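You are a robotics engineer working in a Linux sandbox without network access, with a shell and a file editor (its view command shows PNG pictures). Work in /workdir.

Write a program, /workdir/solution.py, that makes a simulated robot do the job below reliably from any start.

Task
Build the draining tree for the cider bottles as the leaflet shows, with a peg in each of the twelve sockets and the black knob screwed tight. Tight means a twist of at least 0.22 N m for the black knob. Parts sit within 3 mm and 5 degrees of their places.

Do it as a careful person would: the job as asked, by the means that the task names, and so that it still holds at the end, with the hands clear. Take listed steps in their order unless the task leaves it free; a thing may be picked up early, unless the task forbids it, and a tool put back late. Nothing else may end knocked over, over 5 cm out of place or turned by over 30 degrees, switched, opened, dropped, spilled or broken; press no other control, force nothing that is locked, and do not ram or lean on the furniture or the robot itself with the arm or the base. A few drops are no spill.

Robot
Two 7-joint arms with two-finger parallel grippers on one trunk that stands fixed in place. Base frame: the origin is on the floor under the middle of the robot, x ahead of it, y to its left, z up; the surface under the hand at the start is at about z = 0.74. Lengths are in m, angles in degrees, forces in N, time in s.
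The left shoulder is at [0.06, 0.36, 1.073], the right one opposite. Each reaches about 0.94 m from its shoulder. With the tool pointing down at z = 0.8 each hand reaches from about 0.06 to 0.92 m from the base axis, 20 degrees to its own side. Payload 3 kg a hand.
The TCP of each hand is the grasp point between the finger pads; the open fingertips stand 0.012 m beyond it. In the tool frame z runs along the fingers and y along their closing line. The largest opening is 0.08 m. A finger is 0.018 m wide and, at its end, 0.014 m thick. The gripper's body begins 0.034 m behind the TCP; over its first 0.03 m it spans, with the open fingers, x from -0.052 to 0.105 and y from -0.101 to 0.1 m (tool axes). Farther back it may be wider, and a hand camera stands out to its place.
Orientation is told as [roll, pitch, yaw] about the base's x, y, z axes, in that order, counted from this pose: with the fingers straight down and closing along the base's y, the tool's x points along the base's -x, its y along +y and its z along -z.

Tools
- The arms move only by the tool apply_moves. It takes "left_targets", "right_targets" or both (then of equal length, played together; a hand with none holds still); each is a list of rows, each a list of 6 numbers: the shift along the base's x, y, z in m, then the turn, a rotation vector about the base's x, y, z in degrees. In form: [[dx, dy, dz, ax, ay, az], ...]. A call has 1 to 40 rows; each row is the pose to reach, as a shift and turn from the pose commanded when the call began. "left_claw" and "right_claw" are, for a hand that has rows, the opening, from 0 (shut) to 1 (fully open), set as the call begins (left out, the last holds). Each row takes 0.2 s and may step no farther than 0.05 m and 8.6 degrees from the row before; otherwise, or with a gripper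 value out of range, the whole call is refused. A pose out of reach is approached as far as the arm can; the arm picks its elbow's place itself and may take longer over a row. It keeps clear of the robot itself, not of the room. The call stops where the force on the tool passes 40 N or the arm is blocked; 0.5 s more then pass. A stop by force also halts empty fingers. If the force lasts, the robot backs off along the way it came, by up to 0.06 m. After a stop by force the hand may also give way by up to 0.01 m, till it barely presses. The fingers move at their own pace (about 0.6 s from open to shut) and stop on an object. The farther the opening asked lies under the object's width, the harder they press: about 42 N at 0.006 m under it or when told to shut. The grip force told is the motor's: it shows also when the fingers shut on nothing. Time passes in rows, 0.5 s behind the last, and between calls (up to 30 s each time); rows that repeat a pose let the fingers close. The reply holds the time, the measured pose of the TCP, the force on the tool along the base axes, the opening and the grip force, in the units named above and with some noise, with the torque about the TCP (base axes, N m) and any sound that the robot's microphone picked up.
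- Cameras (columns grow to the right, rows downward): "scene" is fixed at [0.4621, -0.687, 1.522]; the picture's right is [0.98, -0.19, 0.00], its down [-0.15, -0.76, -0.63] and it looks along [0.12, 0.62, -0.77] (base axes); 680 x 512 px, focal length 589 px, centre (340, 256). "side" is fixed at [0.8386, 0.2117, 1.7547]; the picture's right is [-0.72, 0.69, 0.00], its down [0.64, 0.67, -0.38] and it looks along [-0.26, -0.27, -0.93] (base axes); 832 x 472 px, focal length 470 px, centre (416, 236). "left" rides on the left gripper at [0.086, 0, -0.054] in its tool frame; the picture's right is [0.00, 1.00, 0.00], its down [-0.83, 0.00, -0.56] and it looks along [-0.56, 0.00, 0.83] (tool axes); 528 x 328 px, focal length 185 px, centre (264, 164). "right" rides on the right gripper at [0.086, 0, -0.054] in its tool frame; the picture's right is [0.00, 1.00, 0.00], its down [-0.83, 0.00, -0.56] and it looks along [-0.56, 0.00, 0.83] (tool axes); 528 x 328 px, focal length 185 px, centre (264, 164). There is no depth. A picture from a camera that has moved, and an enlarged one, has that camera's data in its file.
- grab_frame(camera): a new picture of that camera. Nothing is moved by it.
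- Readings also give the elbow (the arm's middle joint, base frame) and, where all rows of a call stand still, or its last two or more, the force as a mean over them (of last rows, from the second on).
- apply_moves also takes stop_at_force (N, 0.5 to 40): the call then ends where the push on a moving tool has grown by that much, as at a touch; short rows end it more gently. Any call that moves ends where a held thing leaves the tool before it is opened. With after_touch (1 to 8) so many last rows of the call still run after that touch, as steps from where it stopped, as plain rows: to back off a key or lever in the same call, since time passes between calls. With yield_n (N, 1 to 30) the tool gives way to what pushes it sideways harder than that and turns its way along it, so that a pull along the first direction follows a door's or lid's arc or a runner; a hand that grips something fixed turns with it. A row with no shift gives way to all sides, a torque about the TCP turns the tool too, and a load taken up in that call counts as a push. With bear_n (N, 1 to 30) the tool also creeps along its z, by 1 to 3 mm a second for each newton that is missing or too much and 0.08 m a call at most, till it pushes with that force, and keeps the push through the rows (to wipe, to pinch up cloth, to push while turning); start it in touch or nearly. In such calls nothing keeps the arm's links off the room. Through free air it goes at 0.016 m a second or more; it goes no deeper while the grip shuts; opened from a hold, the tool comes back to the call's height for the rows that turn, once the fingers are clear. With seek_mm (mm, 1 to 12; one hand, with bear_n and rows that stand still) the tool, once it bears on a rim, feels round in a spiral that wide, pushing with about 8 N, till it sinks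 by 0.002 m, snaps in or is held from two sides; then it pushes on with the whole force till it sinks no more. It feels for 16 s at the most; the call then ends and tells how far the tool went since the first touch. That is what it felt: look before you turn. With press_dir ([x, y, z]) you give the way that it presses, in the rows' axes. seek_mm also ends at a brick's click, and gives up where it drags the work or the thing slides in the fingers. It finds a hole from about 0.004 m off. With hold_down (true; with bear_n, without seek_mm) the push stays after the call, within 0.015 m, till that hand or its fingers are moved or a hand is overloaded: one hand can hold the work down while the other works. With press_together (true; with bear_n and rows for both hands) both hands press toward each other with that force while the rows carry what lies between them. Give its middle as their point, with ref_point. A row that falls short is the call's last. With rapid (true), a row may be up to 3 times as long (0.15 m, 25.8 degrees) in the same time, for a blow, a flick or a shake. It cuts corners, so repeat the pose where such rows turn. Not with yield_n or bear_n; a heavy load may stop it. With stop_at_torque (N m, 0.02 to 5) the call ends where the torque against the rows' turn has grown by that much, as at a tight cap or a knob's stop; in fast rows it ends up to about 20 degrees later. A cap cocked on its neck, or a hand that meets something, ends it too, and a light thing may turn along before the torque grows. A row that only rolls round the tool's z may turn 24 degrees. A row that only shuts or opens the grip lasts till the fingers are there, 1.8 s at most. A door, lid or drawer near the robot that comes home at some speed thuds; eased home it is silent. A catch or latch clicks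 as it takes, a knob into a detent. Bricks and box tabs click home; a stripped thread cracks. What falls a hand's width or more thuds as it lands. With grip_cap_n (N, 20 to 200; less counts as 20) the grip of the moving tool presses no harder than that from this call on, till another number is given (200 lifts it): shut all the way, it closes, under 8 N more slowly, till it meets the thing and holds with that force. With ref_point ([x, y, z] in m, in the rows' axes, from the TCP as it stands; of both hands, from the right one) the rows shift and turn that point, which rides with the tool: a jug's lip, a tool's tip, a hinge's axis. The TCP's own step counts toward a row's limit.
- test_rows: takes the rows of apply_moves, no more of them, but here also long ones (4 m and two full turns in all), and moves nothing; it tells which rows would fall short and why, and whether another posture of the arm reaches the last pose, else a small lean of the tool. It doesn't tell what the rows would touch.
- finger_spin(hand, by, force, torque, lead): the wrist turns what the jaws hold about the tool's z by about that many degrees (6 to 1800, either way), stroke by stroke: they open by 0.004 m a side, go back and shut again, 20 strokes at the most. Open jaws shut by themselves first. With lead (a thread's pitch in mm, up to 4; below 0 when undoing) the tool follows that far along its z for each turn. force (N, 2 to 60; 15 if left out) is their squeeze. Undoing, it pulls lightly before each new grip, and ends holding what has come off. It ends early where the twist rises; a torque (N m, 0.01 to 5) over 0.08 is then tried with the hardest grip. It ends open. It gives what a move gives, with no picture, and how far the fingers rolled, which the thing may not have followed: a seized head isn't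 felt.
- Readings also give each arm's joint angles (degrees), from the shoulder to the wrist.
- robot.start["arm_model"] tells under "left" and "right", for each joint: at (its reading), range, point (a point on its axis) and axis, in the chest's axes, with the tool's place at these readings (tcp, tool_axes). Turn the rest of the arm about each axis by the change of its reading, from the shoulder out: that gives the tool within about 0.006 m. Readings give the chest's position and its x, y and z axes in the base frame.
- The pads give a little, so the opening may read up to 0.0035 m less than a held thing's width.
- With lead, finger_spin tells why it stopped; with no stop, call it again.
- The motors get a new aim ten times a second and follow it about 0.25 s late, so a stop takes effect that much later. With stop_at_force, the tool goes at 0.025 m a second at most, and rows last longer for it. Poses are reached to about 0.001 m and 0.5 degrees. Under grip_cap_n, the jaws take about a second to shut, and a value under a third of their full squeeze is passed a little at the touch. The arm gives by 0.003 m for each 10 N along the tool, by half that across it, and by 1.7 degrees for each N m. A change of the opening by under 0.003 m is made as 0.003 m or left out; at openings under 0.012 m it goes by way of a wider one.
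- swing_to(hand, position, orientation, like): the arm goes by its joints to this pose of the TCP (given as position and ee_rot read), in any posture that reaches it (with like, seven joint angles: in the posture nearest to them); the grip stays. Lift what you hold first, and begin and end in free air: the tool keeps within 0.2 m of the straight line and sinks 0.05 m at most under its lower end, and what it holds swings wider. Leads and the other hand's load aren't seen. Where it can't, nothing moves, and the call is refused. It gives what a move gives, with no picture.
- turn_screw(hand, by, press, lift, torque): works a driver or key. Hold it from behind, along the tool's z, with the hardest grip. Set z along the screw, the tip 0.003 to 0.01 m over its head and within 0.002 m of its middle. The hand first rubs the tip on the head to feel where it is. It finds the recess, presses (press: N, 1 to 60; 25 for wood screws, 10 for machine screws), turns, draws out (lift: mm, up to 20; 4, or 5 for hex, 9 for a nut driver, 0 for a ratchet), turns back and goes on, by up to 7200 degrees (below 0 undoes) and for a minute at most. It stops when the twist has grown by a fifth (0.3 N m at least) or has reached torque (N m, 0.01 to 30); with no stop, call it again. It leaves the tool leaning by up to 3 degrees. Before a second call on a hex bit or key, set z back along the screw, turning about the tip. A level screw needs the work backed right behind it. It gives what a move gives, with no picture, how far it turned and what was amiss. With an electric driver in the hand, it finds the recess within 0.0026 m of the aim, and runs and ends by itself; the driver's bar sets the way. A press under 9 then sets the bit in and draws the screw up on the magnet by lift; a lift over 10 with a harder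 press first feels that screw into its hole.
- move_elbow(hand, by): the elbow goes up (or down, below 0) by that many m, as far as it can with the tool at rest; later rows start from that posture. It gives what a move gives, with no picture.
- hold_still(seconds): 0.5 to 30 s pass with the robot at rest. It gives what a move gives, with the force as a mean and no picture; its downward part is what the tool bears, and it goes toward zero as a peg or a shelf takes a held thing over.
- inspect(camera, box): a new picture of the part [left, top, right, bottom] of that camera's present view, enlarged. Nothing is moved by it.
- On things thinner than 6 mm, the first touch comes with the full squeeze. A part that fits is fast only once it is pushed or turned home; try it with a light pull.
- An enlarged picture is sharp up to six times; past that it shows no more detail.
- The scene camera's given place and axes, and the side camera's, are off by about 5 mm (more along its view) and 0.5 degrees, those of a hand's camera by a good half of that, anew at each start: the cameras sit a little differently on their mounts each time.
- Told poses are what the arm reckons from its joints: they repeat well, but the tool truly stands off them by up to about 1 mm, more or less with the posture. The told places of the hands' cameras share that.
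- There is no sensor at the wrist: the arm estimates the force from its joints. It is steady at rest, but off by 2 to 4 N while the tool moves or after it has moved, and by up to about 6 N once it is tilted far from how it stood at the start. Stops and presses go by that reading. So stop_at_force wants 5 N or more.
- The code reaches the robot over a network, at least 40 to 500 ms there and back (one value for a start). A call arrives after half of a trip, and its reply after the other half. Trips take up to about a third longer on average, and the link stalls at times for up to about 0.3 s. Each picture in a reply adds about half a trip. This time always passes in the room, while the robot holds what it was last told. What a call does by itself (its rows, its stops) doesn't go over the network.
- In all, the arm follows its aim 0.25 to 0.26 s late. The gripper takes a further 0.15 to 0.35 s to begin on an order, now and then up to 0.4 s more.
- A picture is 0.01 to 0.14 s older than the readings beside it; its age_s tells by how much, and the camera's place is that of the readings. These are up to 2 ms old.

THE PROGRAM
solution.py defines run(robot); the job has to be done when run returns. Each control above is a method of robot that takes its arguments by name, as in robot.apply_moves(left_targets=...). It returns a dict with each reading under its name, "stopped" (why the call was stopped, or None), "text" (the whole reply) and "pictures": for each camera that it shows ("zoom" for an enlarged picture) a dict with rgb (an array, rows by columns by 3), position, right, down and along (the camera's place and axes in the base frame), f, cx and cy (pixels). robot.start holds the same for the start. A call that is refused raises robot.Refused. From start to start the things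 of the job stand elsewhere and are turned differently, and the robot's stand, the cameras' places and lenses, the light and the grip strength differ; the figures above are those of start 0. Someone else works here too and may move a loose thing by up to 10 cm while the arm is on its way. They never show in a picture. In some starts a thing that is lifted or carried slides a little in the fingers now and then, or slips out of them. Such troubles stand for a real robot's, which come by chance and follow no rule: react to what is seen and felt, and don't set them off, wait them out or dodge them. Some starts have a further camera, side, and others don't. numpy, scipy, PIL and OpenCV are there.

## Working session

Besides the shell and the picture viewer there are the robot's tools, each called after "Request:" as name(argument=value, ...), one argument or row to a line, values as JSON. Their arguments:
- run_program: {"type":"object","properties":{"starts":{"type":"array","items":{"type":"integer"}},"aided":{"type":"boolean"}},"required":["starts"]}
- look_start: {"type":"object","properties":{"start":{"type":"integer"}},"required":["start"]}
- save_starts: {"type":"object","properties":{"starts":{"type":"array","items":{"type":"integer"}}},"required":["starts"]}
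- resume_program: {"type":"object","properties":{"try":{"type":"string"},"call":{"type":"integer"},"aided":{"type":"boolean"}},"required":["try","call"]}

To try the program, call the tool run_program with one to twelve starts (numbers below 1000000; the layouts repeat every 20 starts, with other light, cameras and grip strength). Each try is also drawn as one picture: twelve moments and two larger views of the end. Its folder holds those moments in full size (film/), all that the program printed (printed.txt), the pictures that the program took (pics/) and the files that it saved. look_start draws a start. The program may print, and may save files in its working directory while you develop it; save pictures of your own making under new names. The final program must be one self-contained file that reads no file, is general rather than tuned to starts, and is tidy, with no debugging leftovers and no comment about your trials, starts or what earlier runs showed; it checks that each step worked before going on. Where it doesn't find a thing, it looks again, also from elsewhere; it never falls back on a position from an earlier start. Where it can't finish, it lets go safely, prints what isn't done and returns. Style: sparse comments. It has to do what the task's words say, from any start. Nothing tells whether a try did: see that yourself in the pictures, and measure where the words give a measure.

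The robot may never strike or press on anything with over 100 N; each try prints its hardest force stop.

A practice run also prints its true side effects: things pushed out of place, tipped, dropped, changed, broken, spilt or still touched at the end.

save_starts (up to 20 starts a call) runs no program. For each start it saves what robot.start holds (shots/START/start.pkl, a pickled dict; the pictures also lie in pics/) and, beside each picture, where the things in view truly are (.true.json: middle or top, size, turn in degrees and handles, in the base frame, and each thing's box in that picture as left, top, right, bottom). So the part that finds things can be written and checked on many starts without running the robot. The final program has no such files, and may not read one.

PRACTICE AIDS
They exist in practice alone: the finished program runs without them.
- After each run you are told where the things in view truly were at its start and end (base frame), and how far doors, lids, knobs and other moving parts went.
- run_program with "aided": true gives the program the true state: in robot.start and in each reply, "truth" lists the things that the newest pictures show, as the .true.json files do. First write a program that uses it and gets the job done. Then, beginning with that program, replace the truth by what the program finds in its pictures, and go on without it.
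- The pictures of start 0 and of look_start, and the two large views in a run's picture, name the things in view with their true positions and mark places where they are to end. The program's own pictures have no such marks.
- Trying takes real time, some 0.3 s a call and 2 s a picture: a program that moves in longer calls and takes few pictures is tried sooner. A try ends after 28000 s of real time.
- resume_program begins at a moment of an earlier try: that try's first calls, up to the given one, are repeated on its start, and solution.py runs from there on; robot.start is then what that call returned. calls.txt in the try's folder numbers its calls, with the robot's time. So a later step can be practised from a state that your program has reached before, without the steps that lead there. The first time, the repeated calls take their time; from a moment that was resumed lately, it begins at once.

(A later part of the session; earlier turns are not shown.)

```bash
cd /workdir && cat src/k_kin.py src/l_plan.py src/m_hand.py
```

```text
# ---------------------------------------------------------------- arm model

STRAIGHT_ELBOW = 26
LINK_RADIUS = 0.075


class Chain:
    """Kinematics of one arm, for many postures at once (degrees). Near the shunned ones something went wrong."""

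    def __init__(self, start, name):
        model = start["arm_model"][name]
        chest = pose(start["chest position"], np.array(start["chest axes"]).T)
        self.at = np.array(model["at"])
        self.low, self.high = np.array(model["range"]).T
        self.low[3] = STRAIGHT_ELBOW
        self.points = apply(chest, model["point"])
        self.axes = unit(np.array(model["axis"]) @ chest[:3, :3].T)
        self.cross = np.array([np.cross(np.eye(3), a) for a in self.axes])
        axes = Rotation.from_matrix(np.array(model["tool_axes"]).T).as_matrix()
        self.tcp = chest @ pose(model["tcp"], axes)
        self.shunned = []

    def forward(self, q):
        angle = np.radians(q - self.at)[..., None, None]
        R, t = np.tile(np.eye(3), (len(q), 1, 1)), np.zeros((len(q), 3))
        points, axes = [], []
        for j, K in enumerate(self.cross):
            points.append(R @ self.points[j] + t)
            axes.append(R @ self.axes[j])
            R = R @ (np.eye(3) + np.sin(angle[:, j]) * K + (1 - np.cos(angle[:, j])) * (K @ K))
            t = points[-1] - R @ self.points[j]
        T = np.tile(np.eye(4), (len(q), 1, 1))
        T[:, :3, :3], T[:, :3, 3] = R, t
        return T @ self.tcp, np.stack(points, 1), np.stack(axes, 1)

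    def solve(self, targets, q, rounds=30, ease=0.0):
        """Postures for the targets from the seeds q, and which of them get there."""
        q = np.array(q, float)
        weight = np.array([1, 1, 1, 0.25, 0.25, 0.25])
        for k in range(rounds + 1):
            T, points, axes = self.forward(q)
            turn = Rotation.from_matrix(targets[:, :3, :3] @ T[:, :3, :3].swapaxes(1, 2)).as_rotvec()
            error = np.hstack([targets[:, :3, 3] - T[:, :3, 3], turn]) * weight
            if k == rounds:
                return q, norm(error) < 0.001
            J = np.concatenate([np.cross(axes, T[:, None, :3, 3] - points), axes], 2) * weight
            back = J @ np.linalg.inv(J.swapaxes(1, 2) @ J + 2e-4 * np.eye(6))
            step = np.degrees(back @ error[..., None])[..., 0]
            if ease and k < rounds - 4:
                pull = ease * self.relief(q)
                step += pull - (back @ (pull[:, None] @ J).swapaxes(1, 2))[..., 0]
            step /= np.maximum(1, np.abs(step).max(1, keepdims=True) / 25)
            q = np.clip(q + step, self.low + 1, self.high - 1)

    def margin(self, q):
        return np.minimum(q - self.low, self.high - q).min(-1)

    def relief(self, q):
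        away = np.maximum(0, 30 - (q - self.low)) - np.maximum(0, 30 - (self.high - q))
        return away - q * [0, 0, 0.4, 0, 0.1, 0, 0]


def link_balls(joints):
    """Centres of balls of LINK_RADIUS along the arm, from the elbow to the last joint."""
    t = np.linspace(0, 1, 7)[:, None]
    forearm = joints[:, None, 3] * (1 - t) + joints[:, None, 5] * t
    return np.concatenate([forearm, joints[:, None, 6] * 0.5 + joints[:, None, 5] * 0.5], 1)


def read_pose(reading, name):
    R = Rotation.from_euler("xyz", reading[name + "_ee_rot"], degrees=True).as_matrix()
    return pose(reading[name + "_position"], R @ DOWNWARD)


# ---------------------------------------------------------------- planning

CAMERA_BOX = (pose([0.092, 0, -0.064], MOUNT[:3, :3]), np.full(3, 0.0125))
CORNERS = np.array(list(np.ndindex(2, 2, 2))) * 2 - 1
FAR = 0.03
SAFE_HEIGHT = 1.14


class Room:
    """The obstacles for one arm."""

    def __init__(self, things, far_edge=np.inf, robot=((0, 0, 0, 0),)):
        balls = [np.column_stack([t.points, t.shape.balls[:, 3] + 0.008 * (t.kind == "leaflet")]) for t in things]
        self.robot, self.balls = np.array(robot), np.vstack(balls + [robot])
        self.tree, self.floors, self.far_edge = cKDTree(self.balls[:, :3]), floors(things), far_edge

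    def around(self, centres, radius):
        """Free space round balls with these centres, least over the last but one axis."""
        distance, nearest = self.tree.query(centres, distance_upper_bound=np.max(radius) + 2 * FAR)
        free = distance - np.append(self.balls[:, 3], 0)[nearest]
        free = np.minimum(free, (norm(centres[..., None, :] - self.robot[:, :3]) - self.robot[:, 3]).min(-1))
        free = np.minimum(free, np.minimum(centres[..., 2] - TABLE, self.far_edge + 0.04 - centres[..., 0]))
        return np.minimum((free - radius).min(-1), FAR)

    def tool_space(self, poses, gap):
        """Free space round the gripper at each pose: for the fingers, and for the rest."""
        boxes = [(pose((a + b) / 2), (b - a) / 2) for a, b in gripper(gap).boxes] + [CAMERA_BOX]
        near = self.balls[cKDTree(poses[:, :3, 3]).query(self.balls[:, :3])[0] < 0.4]
        local = (near[:, :3] - poses[:, None, :3, 3]) @ poses[:, :3, :3]
        slack = near[:, 3] + FAR
        which, ball = np.nonzero((np.abs(local[..., 0] - 0.027) < 0.083 + slack)
                                 & (np.abs(local[..., 1]) < 0.102 + slack) & (local[..., 2] < 0.012 + slack))
        local, free = local[which, ball], np.full((len(boxes), len(poses)), FAR)
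        for row, (B, half) in zip(free, boxes):
            beyond = np.abs(apply(inv(B), local)) - half
            np.minimum.at(row, which, norm(np.maximum(beyond, 0)) - near[ball, 3])
            corners = apply(B, CORNERS * half) @ poses[:, :3, :3].swapaxes(1, 2) + poses[:, None, :3, 3]
            air = corners[..., 2] - floor_under(corners, self.floors)
            row[:] = np.minimum(row, np.minimum(air, self.far_edge + 0.04 - corners[..., 0]).min(1))
        return free[:6].min(0), free[6:].min(0)

    def space(self, chain, postures, gap, load=None):
        """Free space round the arm, the gripper and its load (balls in the tool frame)."""
        poses, joints, _ = chain.forward(postures)
        free = np.minimum(np.minimum(*self.tool_space(poses, gap)), self.around(link_balls(joints), LINK_RADIUS))
        if load is not None:
            centres = load[:, :3] @ poses[:, :3, :3].swapaxes(1, 2) + poses[:, None, :3, 3]
            free = np.minimum(free, self.around(centres, load[:, 3]))
        return free


def rate_strokes(chain, now, room, strokes, gap):
    """Cost of each straight stroke (a row of tool poses), and the posture in which to begin it."""
    count, steps = strokes.shape[:2]
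    fingers, body = (f.reshape(count, steps).min(1) for f in room.tool_space(strokes.reshape(-1, 4, 4), gap))
    cost = 150 * np.maximum(0.015 - body, 0) + 300 * np.maximum(0.005 - fingers, 0)
    free = np.flatnonzero((fingers > 0.001) & (body > 0.0025))
    result, postures = np.full(count, np.inf), np.zeros((count, 7))
    if len(free) == 0:
        return result, postures
    seeds = np.array([[0, 15, 0, 100, 0, 70, wrist] for wrist in (-150, -45, 60)], float)
    index = np.repeat(free, len(seeds))
    first, reached = chain.solve(strokes[index, 0], np.tile(seeds, (len(free), 1)), 24, ease=0.3)
    q, strain = first, np.zeros(len(index))
    for k in range(steps):
        previous = q
        q, ok = chain.solve(strokes[index, k], q, 4)
        links = room.around(link_balls(chain.forward(q)[1]), LINK_RADIUS)
        reached &= ok & (links > 0.01) & (chain.margin(q) > 5) & (np.abs(q - previous).max(1) < 30)
        strain = np.maximum(strain, np.maximum(22 - chain.margin(q), 0) ** 2 / 100 + 50 * (FAR - links))
    total = cost[index] + strain + np.abs(first - now).max(1) / 250 + np.abs(first[:, 2]) / 80
    total += sum(4 * (np.abs(first - q).max(1) < 20) for q in chain.shunned)
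    total = np.where(reached, total, np.inf).reshape(len(free), -1)
    result[free] = total.min(1)
    postures[free] = first.reshape(len(free), -1, 7)[np.arange(len(free)), total.argmin(1)]
    return result, postures


def ladder(chain, q, direction):
    """Postures that take the tool from q along direction, as far as the arm reaches."""
    T, rungs = chain.forward(q[None])[0], [q]
    for distance in (0.04, 0.09, 0.15, 0.22, 0.3):
        rungs.append(chain.solve(pose(distance * direction) @ T, rungs[-1][None], 8)[0][0])
    return rungs[1:]


def joint_line(a, b):
    return np.linspace(a, b, int(np.abs(b - a).max() / 2) + 3)


def route(chain, room, start, goal, gap, load, rest):
    """Postures that lead to goal along straight lines of the joints, clear of all things."""
    def passable(i, j, clearance):
        if (i, j) not in spaces:
            spaces[i, j] = room.space(chain, joint_line(stops[i], stops[j]), gap, load).min()
        return spaces[i, j] > min(clearance, tight[i], tight[j])

    stops, spaces = [start, goal, rest], {}
    for q in (start, goal):
        rungs = ladder(chain, q, UP)
        stops += rungs + ladder(chain, q, -chain.forward(q[None])[0][0, :3, 2])[:3]
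        stops += [np.append(r[:6], goal[6] if q is start else start[6]) for r in rungs[2::2]]
    scatter = np.random.default_rng(0).normal(0, 15, (16, 7))
    stops = np.clip(np.vstack([stops, np.linspace(start, goal, 16) * 0.7 + 0.3 * rest + scatter]), chain.low, chain.high)
    space = room.space(chain, stops, gap, load)
    tight = np.append(0.9 * space[:2] - 0.001, np.full(len(stops) - 2, np.inf))
    for clearance in (0.022, 0.014, 0.007):
        usable = np.append([True, True], space[2:] > clearance)
        costs = (np.abs(stops[:, None] - stops).max(2) + 40) * np.outer(usable, usable)
        while True:
            previous, way = dijkstra(costs, indices=0, return_predecessors=True)[1], [1]
            if previous[1] < 0:
                break
            while way[0] != 0:
                way.insert(0, previous[way[0]])
            blocked = next((leg for leg in zip(way, way[1:]) if not passable(*leg, clearance)), None)
            if blocked is None:
                return stops[way[1:]]
            costs[blocked] = 0
    return None


# width between the pads; height of the grasp point on the standing part, and tilts of the tool to try;
# heights at which a fallen part may be taken from the side
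Grasp = namedtuple("Grasp", "width height tilts sideways")
GRASPS = {
    "hub": Grasp(0.026, 0.056, (0, 15, -15, 30, 45, 55), (0.058,)),
    "spacer": Grasp(0.026, 0.039, (0, 15, -15, 30, -30, 45), (0.035, 0.025)),
    "washer": Grasp(0.034, 0.0, (0, 15, -15, 30), (0.005, 0.016)),
    "knob": Grasp(0.039, 0.022, (0, 15, -15, 30), (0.0255, 0.016)),
    "peg": Grasp(0.010, 0.088, (0, 15, 30, -15, 45, -30, 60), (0.088, 0.1, 0.072, 0.055)),
}
SIDEWAYS_TILTS = (60, -60, 45, -45, 75, -75, 90, -90, 105, -105, 120, -120, 135, -135)
CLEARANCE = 0.015
HOVER = 0.04
LEAD = 0.025
TURNS = np.arange(0, 360, 15)


# T is the tool's pose in the frame of the part; turns, if any, are the only ones about the part's axis that fit
Grip = namedtuple("Grip", "cost T width turns")
Take = namedtuple("Take", "part T turn stroke")


def opening(part, width):
    return width + (0.009 if part.askew else CLEARANCE)


def grips(kind, askew):
    def reach(tilt):
        return 0.012 * abs(np.cos(np.radians(tilt))) + 0.009 * abs(np.sin(np.radians(tilt)))

    grasp = GRASPS[kind]
    for tilt in grasp.tilts:
        height = max(grasp.height, reach(tilt) + (0.0435 if kind == "hub" else 0.0015))
        back = 0.0045 if tilt > 50 and kind == "hub" else 0
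        yield Grip(abs(tilt) / 40 + 0.5 * (tilt < 0), pose([-back, 0, height], tool(0, tilt)), grasp.width, ())
    for rank, height in enumerate(grasp.sideways if askew else ()):
        for tilt in SIDEWAYS_TILTS:
            back = np.sign(tilt) * max(reach(90 - tilt) + 0.002 - grasp.width / 2, 0)
            yield Grip(1 + 0.5 * rank, pose([-back, 0, height], tool(0, tilt)), grasp.width, ())
    for tilt in SIDEWAYS_TILTS if askew and kind == "hub" else ():
        two_sockets = pose([-np.sign(tilt) * 0.0322, 0, 0.032], tool(0, tilt))
        yield Grip(3, two_sockets, 0.052, np.arange(30, 360, 60))


def takes(part, grip, step, rod_top):
    """Ways to take the part in that grip: its pose (either way up, if that is all one), a turn, the way in."""
    ends = [part.T]
    if part.kind in ("peg", "spacer", "washer"):
        ends.append(part.T @ pose(2 * part.shape.middle, rot([180, 0, 0])))
    on_rod = norm((part.middle - rod_top)[:2]) < 0.01
    for T in ends:
        leaning = 5 < lean_of(T) < 175
        steepest = leaning * np.degrees(np.arctan2(T[2, 1], T[2, 0]))
        for turn in grip.turns if len(grip.turns) else steepest + np.arange(0, 360, step):
            goal = T @ spin(turn) @ grip.T
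            if goal[2, 2] > -0.49 or abs(goal[2, 1]) > 0.4:
                continue
            top = max(TABLE + 0.15 - goal[2, 3], HOVER + 0.01, on_rod * (rod_top[2] + LEAD - T[2, 3]))
            for axis in [UP, -goal[:3, 2]] if leaning and lean_of(goal) < 170 else [UP]:
                yield Take(part, T, turn, along(axis, [top, (top + HOVER) / 2, HOVER, HOVER / 2, 0]) @ goal)


def place_strokes(seat, grip, turns, entry, last):
    """The part comes along the seat's axis from entry plus the lead down to last."""
    heights = along(UP, np.linspace(entry + LEAD, last, 4 + int((entry - last) / 0.04)))
    return np.array([seat @ spin(a) @ heights @ grip for a in turns])


def lowest_on_rod(rod, seat, grip, gap):
    """How near to its seat the part can be taken before the rod meets the gripper."""
    heights = np.arange(0.24, -0.001, -0.002)
    blocked = Room([rod]).tool_space(seat @ along(UP, heights) @ grip, gap)[1] < 0.003
    return heights[blocked.argmax() - 1] if blocked.any() else 0.0


# ---------------------------------------------------------------- one hand

class Trouble(Exception):
    """A step went otherwise than planned."""


class Hand:
    def __init__(self, robot, name, reading):
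        self.robot, self.name, self.reading = robot, name, reading
        self.chain = Chain(robot.start, name)
        self.side = 1 if name == "left" else -1
        self.lens = robot.start["pictures"][name]
        self.mount, self.gain = MOUNT, 1.0
        self.held = self.hold = self.width = None
        self.rest = self.posture_for(pose([0.4, 0.36 * self.side, 1.2], DOWNWARD))
        self.parking = self.posture_for(pose([0.27, 0.62 * self.side, 1.16], tool(30 * self.side, 0)))

    @property
    def T(self):
        return read_pose(self.reading, self.name)

    @property
    def q(self):
        return np.array(self.reading[self.name + "_joint angles"], float)

    @property
    def gap(self):
        return self.reading[self.name + "_finger_gap"]

    @property
    def parked(self):
        return np.abs(self.q - self.parking).max() < 20

    def posture_for(self, T):
        q, reached = self.chain.solve(T[None], [[0, 15, 0, 100, 0, 70, 0]], 40, ease=0.3)
        return q[0] if reached[0] else None

    def call(self, control, **arguments):
        reply = getattr(self.robot, control)(**arguments)
        self.reading.update(reply)
        part = self.held
        if part:
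            part.T = self.T @ self.hold
            if self.gap < self.width - 0.006:
                self.release()
                part.lost = True
                raise Trouble(f"the {part.kind} has slipped out of the fingers")
        return reply

    def follow(self, poses, force=None):
        """Leads the tool through the poses; with a force, only till it touches something."""
        T = self.T
        rows = [[*(P[:3, 3] - T[:3, 3]).tolist(), *rotvec(P[:3, :3] @ T[:3, :3].T).tolist()] for P in poses]
        guard = {"stop_at_force": force} if force else {}
        stopped = self.call("apply_moves", **{self.name + "_targets": rows}, **guard)["stopped"]
        if not force if stopped else norm((self.T - poses[-1])[:3, 3]) > 0.01:
            raise Trouble("the hand didn't get where it was sent")

    def move(self, goal):
        self.follow(straight(self.T, goal, 0.025))

    def slide(self, goal, axis, force=None):
        """Steps onto the line through goal along axis, then goes down that line."""
        height = (self.T[:3, 3] - goal[:3, 3]) @ axis
        onto = pose(axis * height) @ goal
        self.follow(straight(self.T, onto, 0.01) + straight(onto, goal, 0.012), force)

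    def open(self, gap):
        self.call("apply_moves", **{self.name + "_targets": [[0] * 6], self.name + "_claw": min(gap / 0.08, 1)})

    def take(self, part, width):
        self.open(0)
        if not -0.006 < self.gap - width < 0.004:
            self.open(opening(part, width))
            part.lost = True
            raise Trouble(f"the fingers didn't shut on the {part.kind}")
        hold = inv(self.T) @ part.T
        self.held, self.hold, self.width = part, pose([0, -hold[1, 3], 0]) @ hold, width
        part.base, part.askew = None, True

    def release(self):
        self.held = None
        self.open(self.width + CLEARANCE)

    def swing(self, goal):
        """Goes to a posture along the straight line of the joints, in as many legs as keep the tool to that line."""
        line = joint_line(self.q, goal)
        poses, first = self.chain.forward(line)[0], 0
        while first < len(line) - 1:
            last = next(k for k in range(len(line) - 1, first, -1) if nearly_straight(poses[first:k + 1, :3, 3]))
            self.leg(line[last], poses[first:last + 1])
            first = last

    def leg(self, goal, poses):
        angles = Rotation.from_matrix(poses[-1, :3, :3] @ DOWNWARD).as_euler("xyz", degrees=True)
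        try:
            self.call("swing_to", hand=self.name, position=poses[-1, :3, 3].tolist(),
                      orientation=angles.tolist(), like=goal.tolist())
        except self.robot.Refused:
            rows = [P for a, b in zip([self.T, *poses[1:]], poses[1:]) for P in straight(a, b, 0.04)]
            for k in range(0, len(rows), 8):
                self.follow(rows[k:k + 8])
        if np.abs(self.T - poses[-1]).max() > 0.03:
            raise Trouble("the arm didn't get where it was sent")

    def camera(self):
        return self.T @ self.mount

    def picture(self, points=None, margin=0.01):
        """The whole view, or the part of it round the points."""
        if points is None:
            return self.call("grab_frame", camera=self.name)["pictures"][self.name]
        view = View(self.lens, self.camera())
        pixels = view.project(points)
        border = view.f * margin / norm(points - view.eye).min()
        low, high = pixels.min(0) - border, pixels.max(0) + border
        half = np.minimum(max(((high - low) / view.size).max(), 1 / 6), 1) * view.size / 2
        centre = np.clip((low + high) / 2, half, view.size - half)
        return self.enlarge(centre - half, centre + half)

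    def enlarge(self, low, high):
        box = np.round([*low, *high]).astype(int).tolist()
        return self.call("inspect", camera=self.name, box=box)["pictures"]["zoom"]

    def panorama(self):
        """The whole view at twice the detail, joined from its four quarters."""
        whole = self.picture()
        rgb = cv2.resize(np.asarray(whole["rgb"], np.float32), None, fx=2, fy=2)
        h, w = whole["rgb"].shape[:2]
        for i, j in np.ndindex(2, 2):
            tile = self.enlarge((i * w / 2, j * h / 2), ((i + 1) * w / 2, (j + 1) * h / 2))["rgb"]
            quarter = rgb[j * h:(j + 1) * h, i * w:(i + 1) * w]
            quarter[:] = cv2.resize(tile, (w, h)) * quarter.mean((0, 1)) / tile.mean((0, 1))
        return {"rgb": rgb, **{key: 2 * whole[key] for key in ("f", "cx", "cy")}}


def nearly_straight(path):
    bulge = norm(path - np.linspace(path[0], path[-1], len(path))).max()
    return bulge < 0.14 and path[:, 2].min() > min(path[0, 2], path[-1, 2]) - 0.035


def straight(a, b, step):
    shift, turn = b[:3, 3] - a[:3, 3], rotvec(b[:3, :3] @ a[:3, :3].T)
    n = int(max(norm(shift) / step, norm(turn) / 6)) + 1
    return [pose(a[:3, 3] + shift * k / n, rot(turn * k / n) @ a[:3, :3]) for k in range(1, n + 1)]
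```

```bash
cd /workdir && cat src/n_scene.py src/o_eyes.py
```

```text
# ---------------------------------------------------------------- what is where

COUNTS = {"dish": 1, "block": 2, "hub": 2, "spacer": 1, "washer": 1, "knob": 1}
FOOTPRINT = {"dish": 0.125, "block": 0.055, "hub": 0.04}
LYING_LEANS = {"hub": [65, 126], "knob": [70]}


class Seat:
    """A place for a part: local is the place's pose on base, lean how the part is to lie there.

    The part meets the rod or hole at entry above the place and is in when it is within play of it.
    Only turns about its axis by multiples of period are as good, or any if that is 0.
    """

    def __init__(self, base, local, entry, play, period=0, lean=0):
        self.base, self.local, self.entry, self.play, self.period, self.lean = base, local, entry, play, period, lean

    @property
    def T(self):
        return self.base.T @ self.local if self.base else self.local

    def tool_pose(self, kind, grip):
        """Where the tool is in the place, with the part in that grip. On a lying part the fingers close level."""
        roll = np.degrees(np.arctan2(grip[0, 1], grip[1, 1]))
        return lying(kind, self.lean, roll) @ grip if self.lean else grip


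class Scene:
    def __init__(self):
        self.all, self.stack = [], []
        self.dish = self.rod = self.bounds = None
        self.rod_measured = False

    @property
    def things(self):
        """Those whose place is known."""
        return [t for t in self.all if not t.lost and not (t.base and t.base.lost)]

    @property
    def rod_top(self):
        return apply(self.dish.T, [0, 0, ROD_TOP])

    def add(self, kind):
        """A thing that is still to be found, with all that it carries."""
        thing = Thing(kind, pose([0.55, 0, TABLE]))
        thing.lost = True
        self.all.append(thing)
        if kind == "dish":
            self.dish, self.rod = thing, Thing("rod", thing.T, thing)
            self.all.append(self.rod)
        elif kind == "block":
            self.all += [Thing("peg", thing.T @ hole, thing) for hole in HOLES]
        return thing

    def carried(self, thing):
        """The thing and all that it carries."""
        return [thing] + [c for t in self.all if t.base is thing for c in self.carried(t)]

    def loose(self, kind):
        tree = self.carried(self.dish)
        return [t for t in self.all if t.kind == kind and t not in tree]

    def shift(self, thing, T):
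        motion = T @ inv(thing.T)
        for t in self.carried(thing):
            t.T = motion @ t.T

    def cells(self, margin=0.0):
        low, high = self.bounds
        return ((FLOOR[..., :2] > low + margin) & (FLOOR[..., :2] < high - margin)).all(-1)

    def free_cells(self, ignored):
        cells = self.cells()
        for t in self.things:
            if t.kind in FOOTPRINT and t is not ignored:
                cells &= norm(FLOOR[..., :2] - t.T[:2, 3]) > FOOTPRINT[t.kind]
        return cells

    def empty_holes(self, peg):
        pegs = [t.points for t in self.things if t.kind == "peg" and t is not peg]
        seats = [Seat(t, hole, BLOCK[2] - hole[2, 3], 0.015) for t in self.things if t.kind == "block" for hole in HOLES]
        return [s for s in seats if all(norm(p[:, :2] - s.T[:2, 3]).min() > 0.013 for p in pegs)]

    def free_spots(self, part):
        cells = FLOOR[self.cells(0.09)]
        taken = np.vstack([t.points for t in self.things if t is not part]) * [1, 1, 0]
        cost = 10 * np.maximum(0.11 - cKDTree(taken).query(cells)[0], 0) + norm(cells - [0.52, 0, 0])
        for _ in range(4):
            spot = cells[cost.argmin()]
            yield pose(spot + (TABLE + 0.003) * UP)
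            cost[norm(cells - spot) < 0.13] = np.inf

    def stations(self, part):
        """Sets of seats on which the part can be put down to be taken anew, the more upright the sooner."""
        spots = list(self.free_spots(part))
        yield self.empty_holes(part) if part.kind == "peg" else [Seat(None, T, 0.01, 0.03) for T in spots]
        for lean in LYING_LEANS.get(part.kind, [90]) if part.askew else []:
            yield [Seat(None, T, 0.01, 0.03, lean=side * lean) for T in spots for side in (1, -1)]


# ---------------------------------------------------------------- both arms

class Arms:
    def __init__(self, robot, scene):
        reading = dict(robot.start)
        self.hands, self.scene = [Hand(robot, name, reading) for name in HANDS], scene
        self.aim = self.hands[0].chain, self.hands[0].q

    def other(self, hand):
        return self.hands[hand is self.hands[0]]

    def room(self, hand):
        """The things and the parts of the robot that this hand has to keep clear of."""
        other = self.other(hand)
        robot = [(*h.chain.points[1] - depth * UP, 0.13 if h is other else 0.1) for h in self.hands for depth in (0.1, 0.2, 0.3)]
        robot.append((*other.chain.points[1], 0.175))
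        if other.parked:
            joints = other.chain.forward(other.q[None])[1]
            grip = apply(other.T, [(0, y, z) for y in (-0.06, 0, 0.06) for z in (-0.05, -0.13)] + [(0.06, 0, -0.06)])
            robot += [(*p, 0.1) for p in (*link_balls(joints)[0], *np.linspace(joints[0, 1], joints[0, 3], 5), *grip)]
        return Room([t for t in self.scene.things if t is not hand.held], self.scene.bounds[1][0], robot)

    def go(self, hand, posture):
        """Takes the hand to a posture, clear of all things and with the other hand out of the way."""
        other = self.other(hand)
        if not other.parked:
            self.travel(other, other.parking)
        self.aim = hand.chain, posture
        self.travel(hand, posture)

    def shun(self):
        """Has the planning turn from the posture that a hand was last sent to."""
        chain, posture = self.aim
        chain.shunned.append(posture)

    def travel(self, hand, posture):
        load = None
        if hand.held:
            balls = hand.held.shape.balls[::3]
            load = np.column_stack([apply(hand.hold, balls[:, :3]), balls[:, 3]])
        way = route(hand.chain, self.room(hand), hand.q, posture, hand.gap, load, hand.rest)
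        if way is None:
            raise Trouble("there is no free way for the arm")
        for stop in way:
            hand.swing(stop)


# ---------------------------------------------------------------- looking

LOOKOUTS = [(0.63, 0.26), (0.52, 0.12), (0.68, 0.42), (0.48, 0.4), (0.7, 0.15)]


def lookout(hand, x, y):
    return hand.posture_for(pose([x, y, 1.15], tool(0, -28)))


class Eyes:
    def __init__(self, arms, scene):
        self.arms, self.hands, self.scene = arms, arms.hands, scene

    def frame(self, hand, picture):
        return View(picture, hand.camera(), hand.gain, [Body(gripper(hand.gap), hand.T)] + self.scene.things)

    def view(self, hand, points=None, margin=0.01):
        return self.frame(hand, hand.picture(points, margin))

    def calibrate(self, hand):
        """Finds the hand camera's colour cast and its true place on the gripper."""
        hand.gain = white_balance(self.view(hand))
        best = 0
        for gap in (0.08, 0.05, 0.025):
            hand.open(gap)
            picture = hand.picture(apply(hand.T, pads(hand.gap).edges[:, :2].reshape(-1, 3)))
            mount, share = mount_from_pads(picture, hand.gap, hand.gain)
            if share > best:
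                best, hand.mount = share, mount
            if best > 0.7:
                break
        if best < 0.4:
            raise Trouble(f"the {hand.name} camera doesn't show the fingers clearly")

    def survey(self):
        scene, (x, y) = self.scene, LOOKOUTS[0]
        for hand in self.hands:
            hand.move(rise(max(SAFE_HEIGHT - hand.T[2, 3], 0)) @ hand.T)
        for hand in sorted(self.hands, key=lambda h: h.side * h.T[1, 3]):
            hand.swing(lookout(hand, x, y * hand.side))
        for hand in self.hands:
            self.calibrate(hand)
        views = {hand: self.view(hand) for hand in self.hands}
        scene.bounds = table_bounds(list(views.values()))
        leaflet, score = search_leaflet(list(views.values()), scene.bounds[1][0])
        if score > 0.3:
            scene.all.append(Thing("leaflet", leaflet))
        for kind, count in COUNTS.items():
            for _ in range(count):
                for view in views.values():
                    view.blockers[1:] = scene.things
                self.spot(scene.add(kind), views)
        for thing in [t for t in scene.all if t.lost]:
            self.find(thing)

    def lookouts(self, near):
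        """Takes a hand to one place over the table after another, beginning above near."""
        hands = sorted(self.hands, key=lambda h: (not h.held, -h.side * near[1]))
        places = [(hands[0], np.clip(near[0] + 0.08, 0.45, 0.7), np.clip(near[1], -0.45, 0.45))]
        for hand, x, y in places + [(hand, x, y * hand.side) for x, y in LOOKOUTS for hand in hands]:
            posture = lookout(hand, x, y)
            if posture is not None and not self.arms.other(hand).held:
                self.arms.go(hand, posture)
                yield hand

    def sight(self, centre, points, axis, distances, tilts):
        """Takes two close pictures of the points, from two sides of their axis."""
        poses = np.array([pose(centre, tool(a, t)) @ rise(-d) for a in TURNS for t in tilts for d in distances])
        options = []
        for hand in self.hands:
            cost, postures = rate_strokes(hand.chain, hand.q, self.arms.room(hand), poses[:, None], hand.gap)
            cost += 0.5 * hand.parked + 4 * norm(poses[:, :3, 3] - centre)
            for k in np.flatnonzero(np.isfinite(cost)):
                others = [t for t in self.scene.things if t.kind != "dish" and norm(t.middle - centre) > 0.002]
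                view = View(hand.lens, poses[k] @ hand.mount, blockers=[Body(gripper(hand.gap), poses[k])] + others)
                cost[k] += 5 * (1 - view.sees(points).mean())
            across = unit(np.cross((poses @ hand.mount)[:, :3, 3] - centre, axis))
            pairs = cost[:, None] + cost + 6 * np.abs(across @ across.T)
            options.append((pairs.min(), hand, postures[list(np.unravel_index(pairs.argmin(), pairs.shape))]))
        cost, hand, postures = min(options, key=lambda o: o[0])
        views = []
        for posture in postures if np.isfinite(cost) else ():
            self.arms.go(hand, posture)
            views.append(self.view(hand, points, 0.025))
        return views

    def sight_part(self, part):
        return self.sight(part.middle, part.points, part.T[:3, 2], (0.08, 0.13, 0.19, 0.27), (0, 25))

    # ---- things that stand upright

    def settle(self, views, thing):
        """Fits a thing near its known pose. Tells whether it is there."""
        whole = self.scene.carried(thing)
        views = [view.without(*whole) for view in views]
        shape = with_pegs(thing, whole[1:]) if thing.kind == "hub" else thing.shape
        yaws = {"hub": range(-12, 13, 2), "block": range(-4, 5, 2)}.get(thing.kind, [0])
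        T, _ = sweep(views, shape, [thing.T @ spin(a) for a in yaws], grid(0.008, 0.0015))
        motion, share = fit(views, [(shape, T)], [0.003, 0.003, 1e-6, 0.2, 0.2, 5 if len(yaws) > 1 else 1e-6], T)
        if share > 0.45:
            self.scene.shift(thing, level(motion @ T, thing.T[2, 3]))
        return share > 0.45

    def spot(self, thing, views):
        """Searches the views, a dict by hand, for the thing and makes sure of it in a closer picture."""
        scene, before = self.scene, thing.T
        clear = {hand: view.without(*scene.carried(thing)) for hand, view in views.items()}
        cells = scene.free_cells(thing) & np.any([view.overlooks(FLOOR + TABLE * UP) for view in views.values()], 0)
        for score, T in search(list(clear.values()), thing.kind, cells)[:3]:
            if score < 0.15:
                break
            scene.shift(thing, pose(T[:3, 3], before[:3, :3]) if thing is scene.dish else T)
            for hand in sorted(clear, key=lambda h: norm(clear[h].eye - T[:3, 3])):
                shown = clear[hand].sees(thing.points).mean() > 0.4
                if shown and self.settle([self.view(hand, thing.points, 0.015)], thing):
                    if thing.kind == "block" and thing.T[:3, 0] @ before[:3, 0] < 0:
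                        scene.shift(thing, thing.T @ spin(180))
                    thing.lost = False
                    scene.rod_measured &= thing is not scene.dish
                    return True
        scene.shift(thing, before)
        return False

    def find(self, thing):
        """Looks for the thing from one place after another."""
        if not any(self.spot(thing, {hand: self.view(hand)}) for hand in self.lookouts(thing.middle)):
            if thing.kind not in GRASPS:
                raise Trouble(f"the {thing.kind} is nowhere to be seen")
            thing.lost = True

    def notice_moves(self, hand):
        """Looks over the table for things that no longer stand where they did. Tells if there were any."""
        view, moved = self.view(hand), False
        for thing in [t for t in self.scene.things if t.kind in COUNTS and not t.base and not t.askew]:
            clear, before = view.without(*self.scene.carried(thing)), thing.T
            if clear.overlooks(thing.T[:3, 3]) and clear.sees(thing.points).mean() > 0.7:
                if sweep([clear], thing.shape, [thing.T], grid(0.006, 0.002), LOOKS[thing.kind].band)[1] < 0.25:
                    moved |= self.spot(thing, {hand: view}) and norm((thing.T - before)[:3, 3]) > 0.008
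        return moved

    # ---- the rod

    def measure_rod(self, views, sigma, axes):
        """Fits the rod's top and tells whether it is there."""
        scene, top = self.scene, self.scene.rod_top
        motion, share = fit([view.without(scene.rod) for view in views], [(scene.rod.shape, scene.rod.T)],
                            sigma, pose(top, axes), (0.005, 0.003, 0.002, 0.001, 0.0006))
        if share > 0.4:
            scene.shift(scene.dish, pose((apply(motion, top) - top) * [1, 1, 0]) @ scene.dish.T)
        return share > 0.4

    def locate_rod(self):
        for _ in range(3):
            top = self.scene.rod_top
            views = self.sight(top, top + np.outer([0.002, -0.06], UP), UP, (0.035, 0.06), (0,))
            if self.measure_rod(views, [0.003, 0.003, 0.001, 0.5, 0.5, 1e-6], np.eye(3)):
                self.scene.rod_measured = True
                return
            self.find(self.scene.dish)
        raise Trouble("the rod isn't seen clearly")

    def dish_stays(self, hand):
        dish, before = self.scene.dish, self.scene.dish.T
        stays = self.settle([self.view(hand, dish.points)], dish) and norm((dish.T - before)[:3, 3]) < 0.007
        self.scene.shift(dish, before)
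        return stays

    # ---- before taking and before putting in

    def locate(self, hand, part):
        """Measures the place of the part under the hand. Tells whether it is there."""
        ground = part.base or part
        view = self.view(hand, np.vstack([part.points, ground.points]))
        if not part.askew:
            return self.settle([view], ground)
        T, share = fit_freely([view.without(part, *floors(self.scene.things))], part.shape, [part.T])
        part.T = rest_on_floor(part.shape, T, self.scene.things)
        return share > 0.4

    def measure_hold(self, view, hand):
        """Finds how the held part sits in the fingers now. Tells whether it is seen there."""
        def best(motions, handicap):
            fits = [(fit([view], [(part.shape, M @ part.T)], sigma, hand.T), M) for M in motions]
            return max(((share - handicap, motion @ M) for (motion, share), M in fits), key=lambda f: f[0])

        part, sigma = hand.held, [0.0015, 0.0004, 0.0015, 0.3, 1.5, 0.3]
        view = view.without(part)
        found = [best([np.eye(4)], 0), best(along(-part.T[:3, 2], np.arange(0.003, 0.026, 0.003)), 0.06)]
        if max(f[0] for f in found) < 0.5:
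            found.append(best([hand.T @ pose([x, 0, z], rot([0, a, 0])) @ inv(hand.T) for a in (-16, -8, 0, 8, 16)
                               for x in np.arange(-0.008, 0.009, 0.004) for z in np.arange(0, 0.017, 0.004)], 0.15))
        share, motion = max(found, key=lambda f: f[0])
        part.T = motion @ part.T
        hand.hold = inv(hand.T) @ part.T
        return share > 0.25

    def check_approach(self, hand, seat):
        """Measures the held part and the seat before it, and raises Trouble if either isn't there."""
        scene, part, base = self.scene, hand.held, seat.base
        target = scene.rod_top + np.outer([0, -0.07], UP) if base is scene.dish else (base or part).points
        view = self.view(hand, np.vstack([part.points, target]))
        if not self.measure_hold(view, hand) and base:
            raise Trouble(f"the {part.kind} isn't seen clearly in the fingers")
        if base is scene.dish:
            side = unit(hand.T[:3, 1] * [1, 1, 0])
            axes = np.column_stack([np.cross(side, UP), side, UP])
            there = self.measure_rod([view], [1e-6, 0.001, 0.001, 0.5, 0.5, 1e-6], axes) or self.dish_stays(hand)
        else:
            there = not base or self.settle([view], base)
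        if not there:
            self.find(base if base.kind == "block" else scene.dish)
            raise Trouble(f"the {base.kind} isn't where it was")

    # ---- after putting in, and after a fall

    def seated(self, views, part, seat):
        """Whether the views show the part on the seat. If so, it is noted there."""
        part.T, part.base = seat.T, seat.base
        if not views:
            return False
        for hub in [t for t in self.scene.stack if t.kind == "hub"][-1:]:
            if seat.base is hub or part.kind in ("spacer", "hub") and seat.base is self.scene.dish:
                self.settle(views, hub)
        views, T = [view.without(part) for view in views], seat.T
        if part.kind == "hub":
            T, _ = sweep(views, part.shape, [T @ spin(a) for a in range(-30, 30, 3)], grid(0.002, 0.001))
        sag = 3 if part.kind == "peg" else 0.5
        motion, share = fit(views, [(part.shape, T)], [0.001, 0.001, 0.001, sag, sag, 3 * (part.kind == "hub") + 1e-6], T)
        if share > 0.45:
            part.askew = False
            part.T = seat.T @ spin(yaw_of(inv(seat.T) @ motion @ T))
        return share > 0.45

    def confirm(self, part, seat, hand=None):
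        """Looks whether the part is on the seat: from where the hand is, then from nearby. If not, it is lost."""
        part.T, part.lost = seat.T, False
        there = hand and self.seated([self.view(hand, part.points, 0.02)], part, seat)
        if not (there or self.seated(self.sight_part(part), part, seat)):
            part.base, part.lost = None, True
        return not part.lost

    def examine(self, part, T):
        """Looks closely at a pose that a fallen part may have. If the part is near it, it is noted there."""
        scene = self.scene
        part.T, part.lost = T, False
        views = [view.without(part) for view in self.sight_part(part)]
        part.lost = True
        near = norm(FLOOR[..., :2] - part.middle[:2]) < 0.04
        poses = [T for _, T in search_fallen(views, part.kind, near, scene.things)[:5]] if views else []
        if poses:
            views = [view.without(*floors(scene.things)) for view in views]
            T, share = fit_freely(views, part.shape, poses)
            if part.kind == "peg":
                T, share = fit_freely(views, part.shape, T @ along(UP, np.arange(-0.009, 0.0091, 0.003)))
            if share > 0.55:
                part.T, part.lost = rest_on_floor(part.shape, T, scene.things), False
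                part.askew = lean_of(part.T) > 0.5 or abs(part.T[2, 3] - TABLE) > 0.001
        return not part.lost

    def hunt(self, part, near):
        """Searches the table for a fallen part, beginning near that point. Tells whether it was found."""
        scene, tried = self.scene, []
        least = 0.45 if part.kind == "peg" else 0.15
        for hand in self.lookouts(near):
            view = self.frame(hand, hand.panorama())
            for block in [t for t in scene.things if t.kind == "block" and view.overlooks(t.middle)]:
                if view.without(*scene.carried(block)).sees(block.points).mean() > 0.8:
                    self.settle([view], block)
            found = search_fallen([view], part.kind, scene.cells() & view.overlooks(FLOOR + TABLE * UP), scene.things)
            found = [(score, apply(T, part.shape.middle), T) for score, T in found if score > least]
            for _, middle, T in sorted(found, key=lambda f: 0.3 * norm(f[1] - near) - f[0])[:3]:
                if sum(norm(middle - p) < 0.02 for p in tried) < 2:
                    tried.append(middle)
                    if self.examine(part, T):
                        return True
        return False

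    def recover(self, part, goal):
        """Looks for a lost part, first on the seats that it may have fallen onto, and at what it may have hit."""
        scene, last, part.base = self.scene, part.T, None
        for seat in [goal] + (scene.empty_holes(part) if part.kind == "peg" else []):
            offset = apply(inv(seat.T), last[:3, 3])
            if norm(offset[:2]) < 0.015 and offset[2] < seat.entry + 0.1 and self.confirm(part, seat):
                return
        if not self.hunt(part, last[:3, 3]):
            part.T = last
            return
        for thing in [t for t in scene.things if t.kind in HEIGHTS and not (t is part or t.base or t.askew)]:
            if cKDTree(part.points).query(thing.points)[0].min() < 0.04:
                self.find(thing)
```

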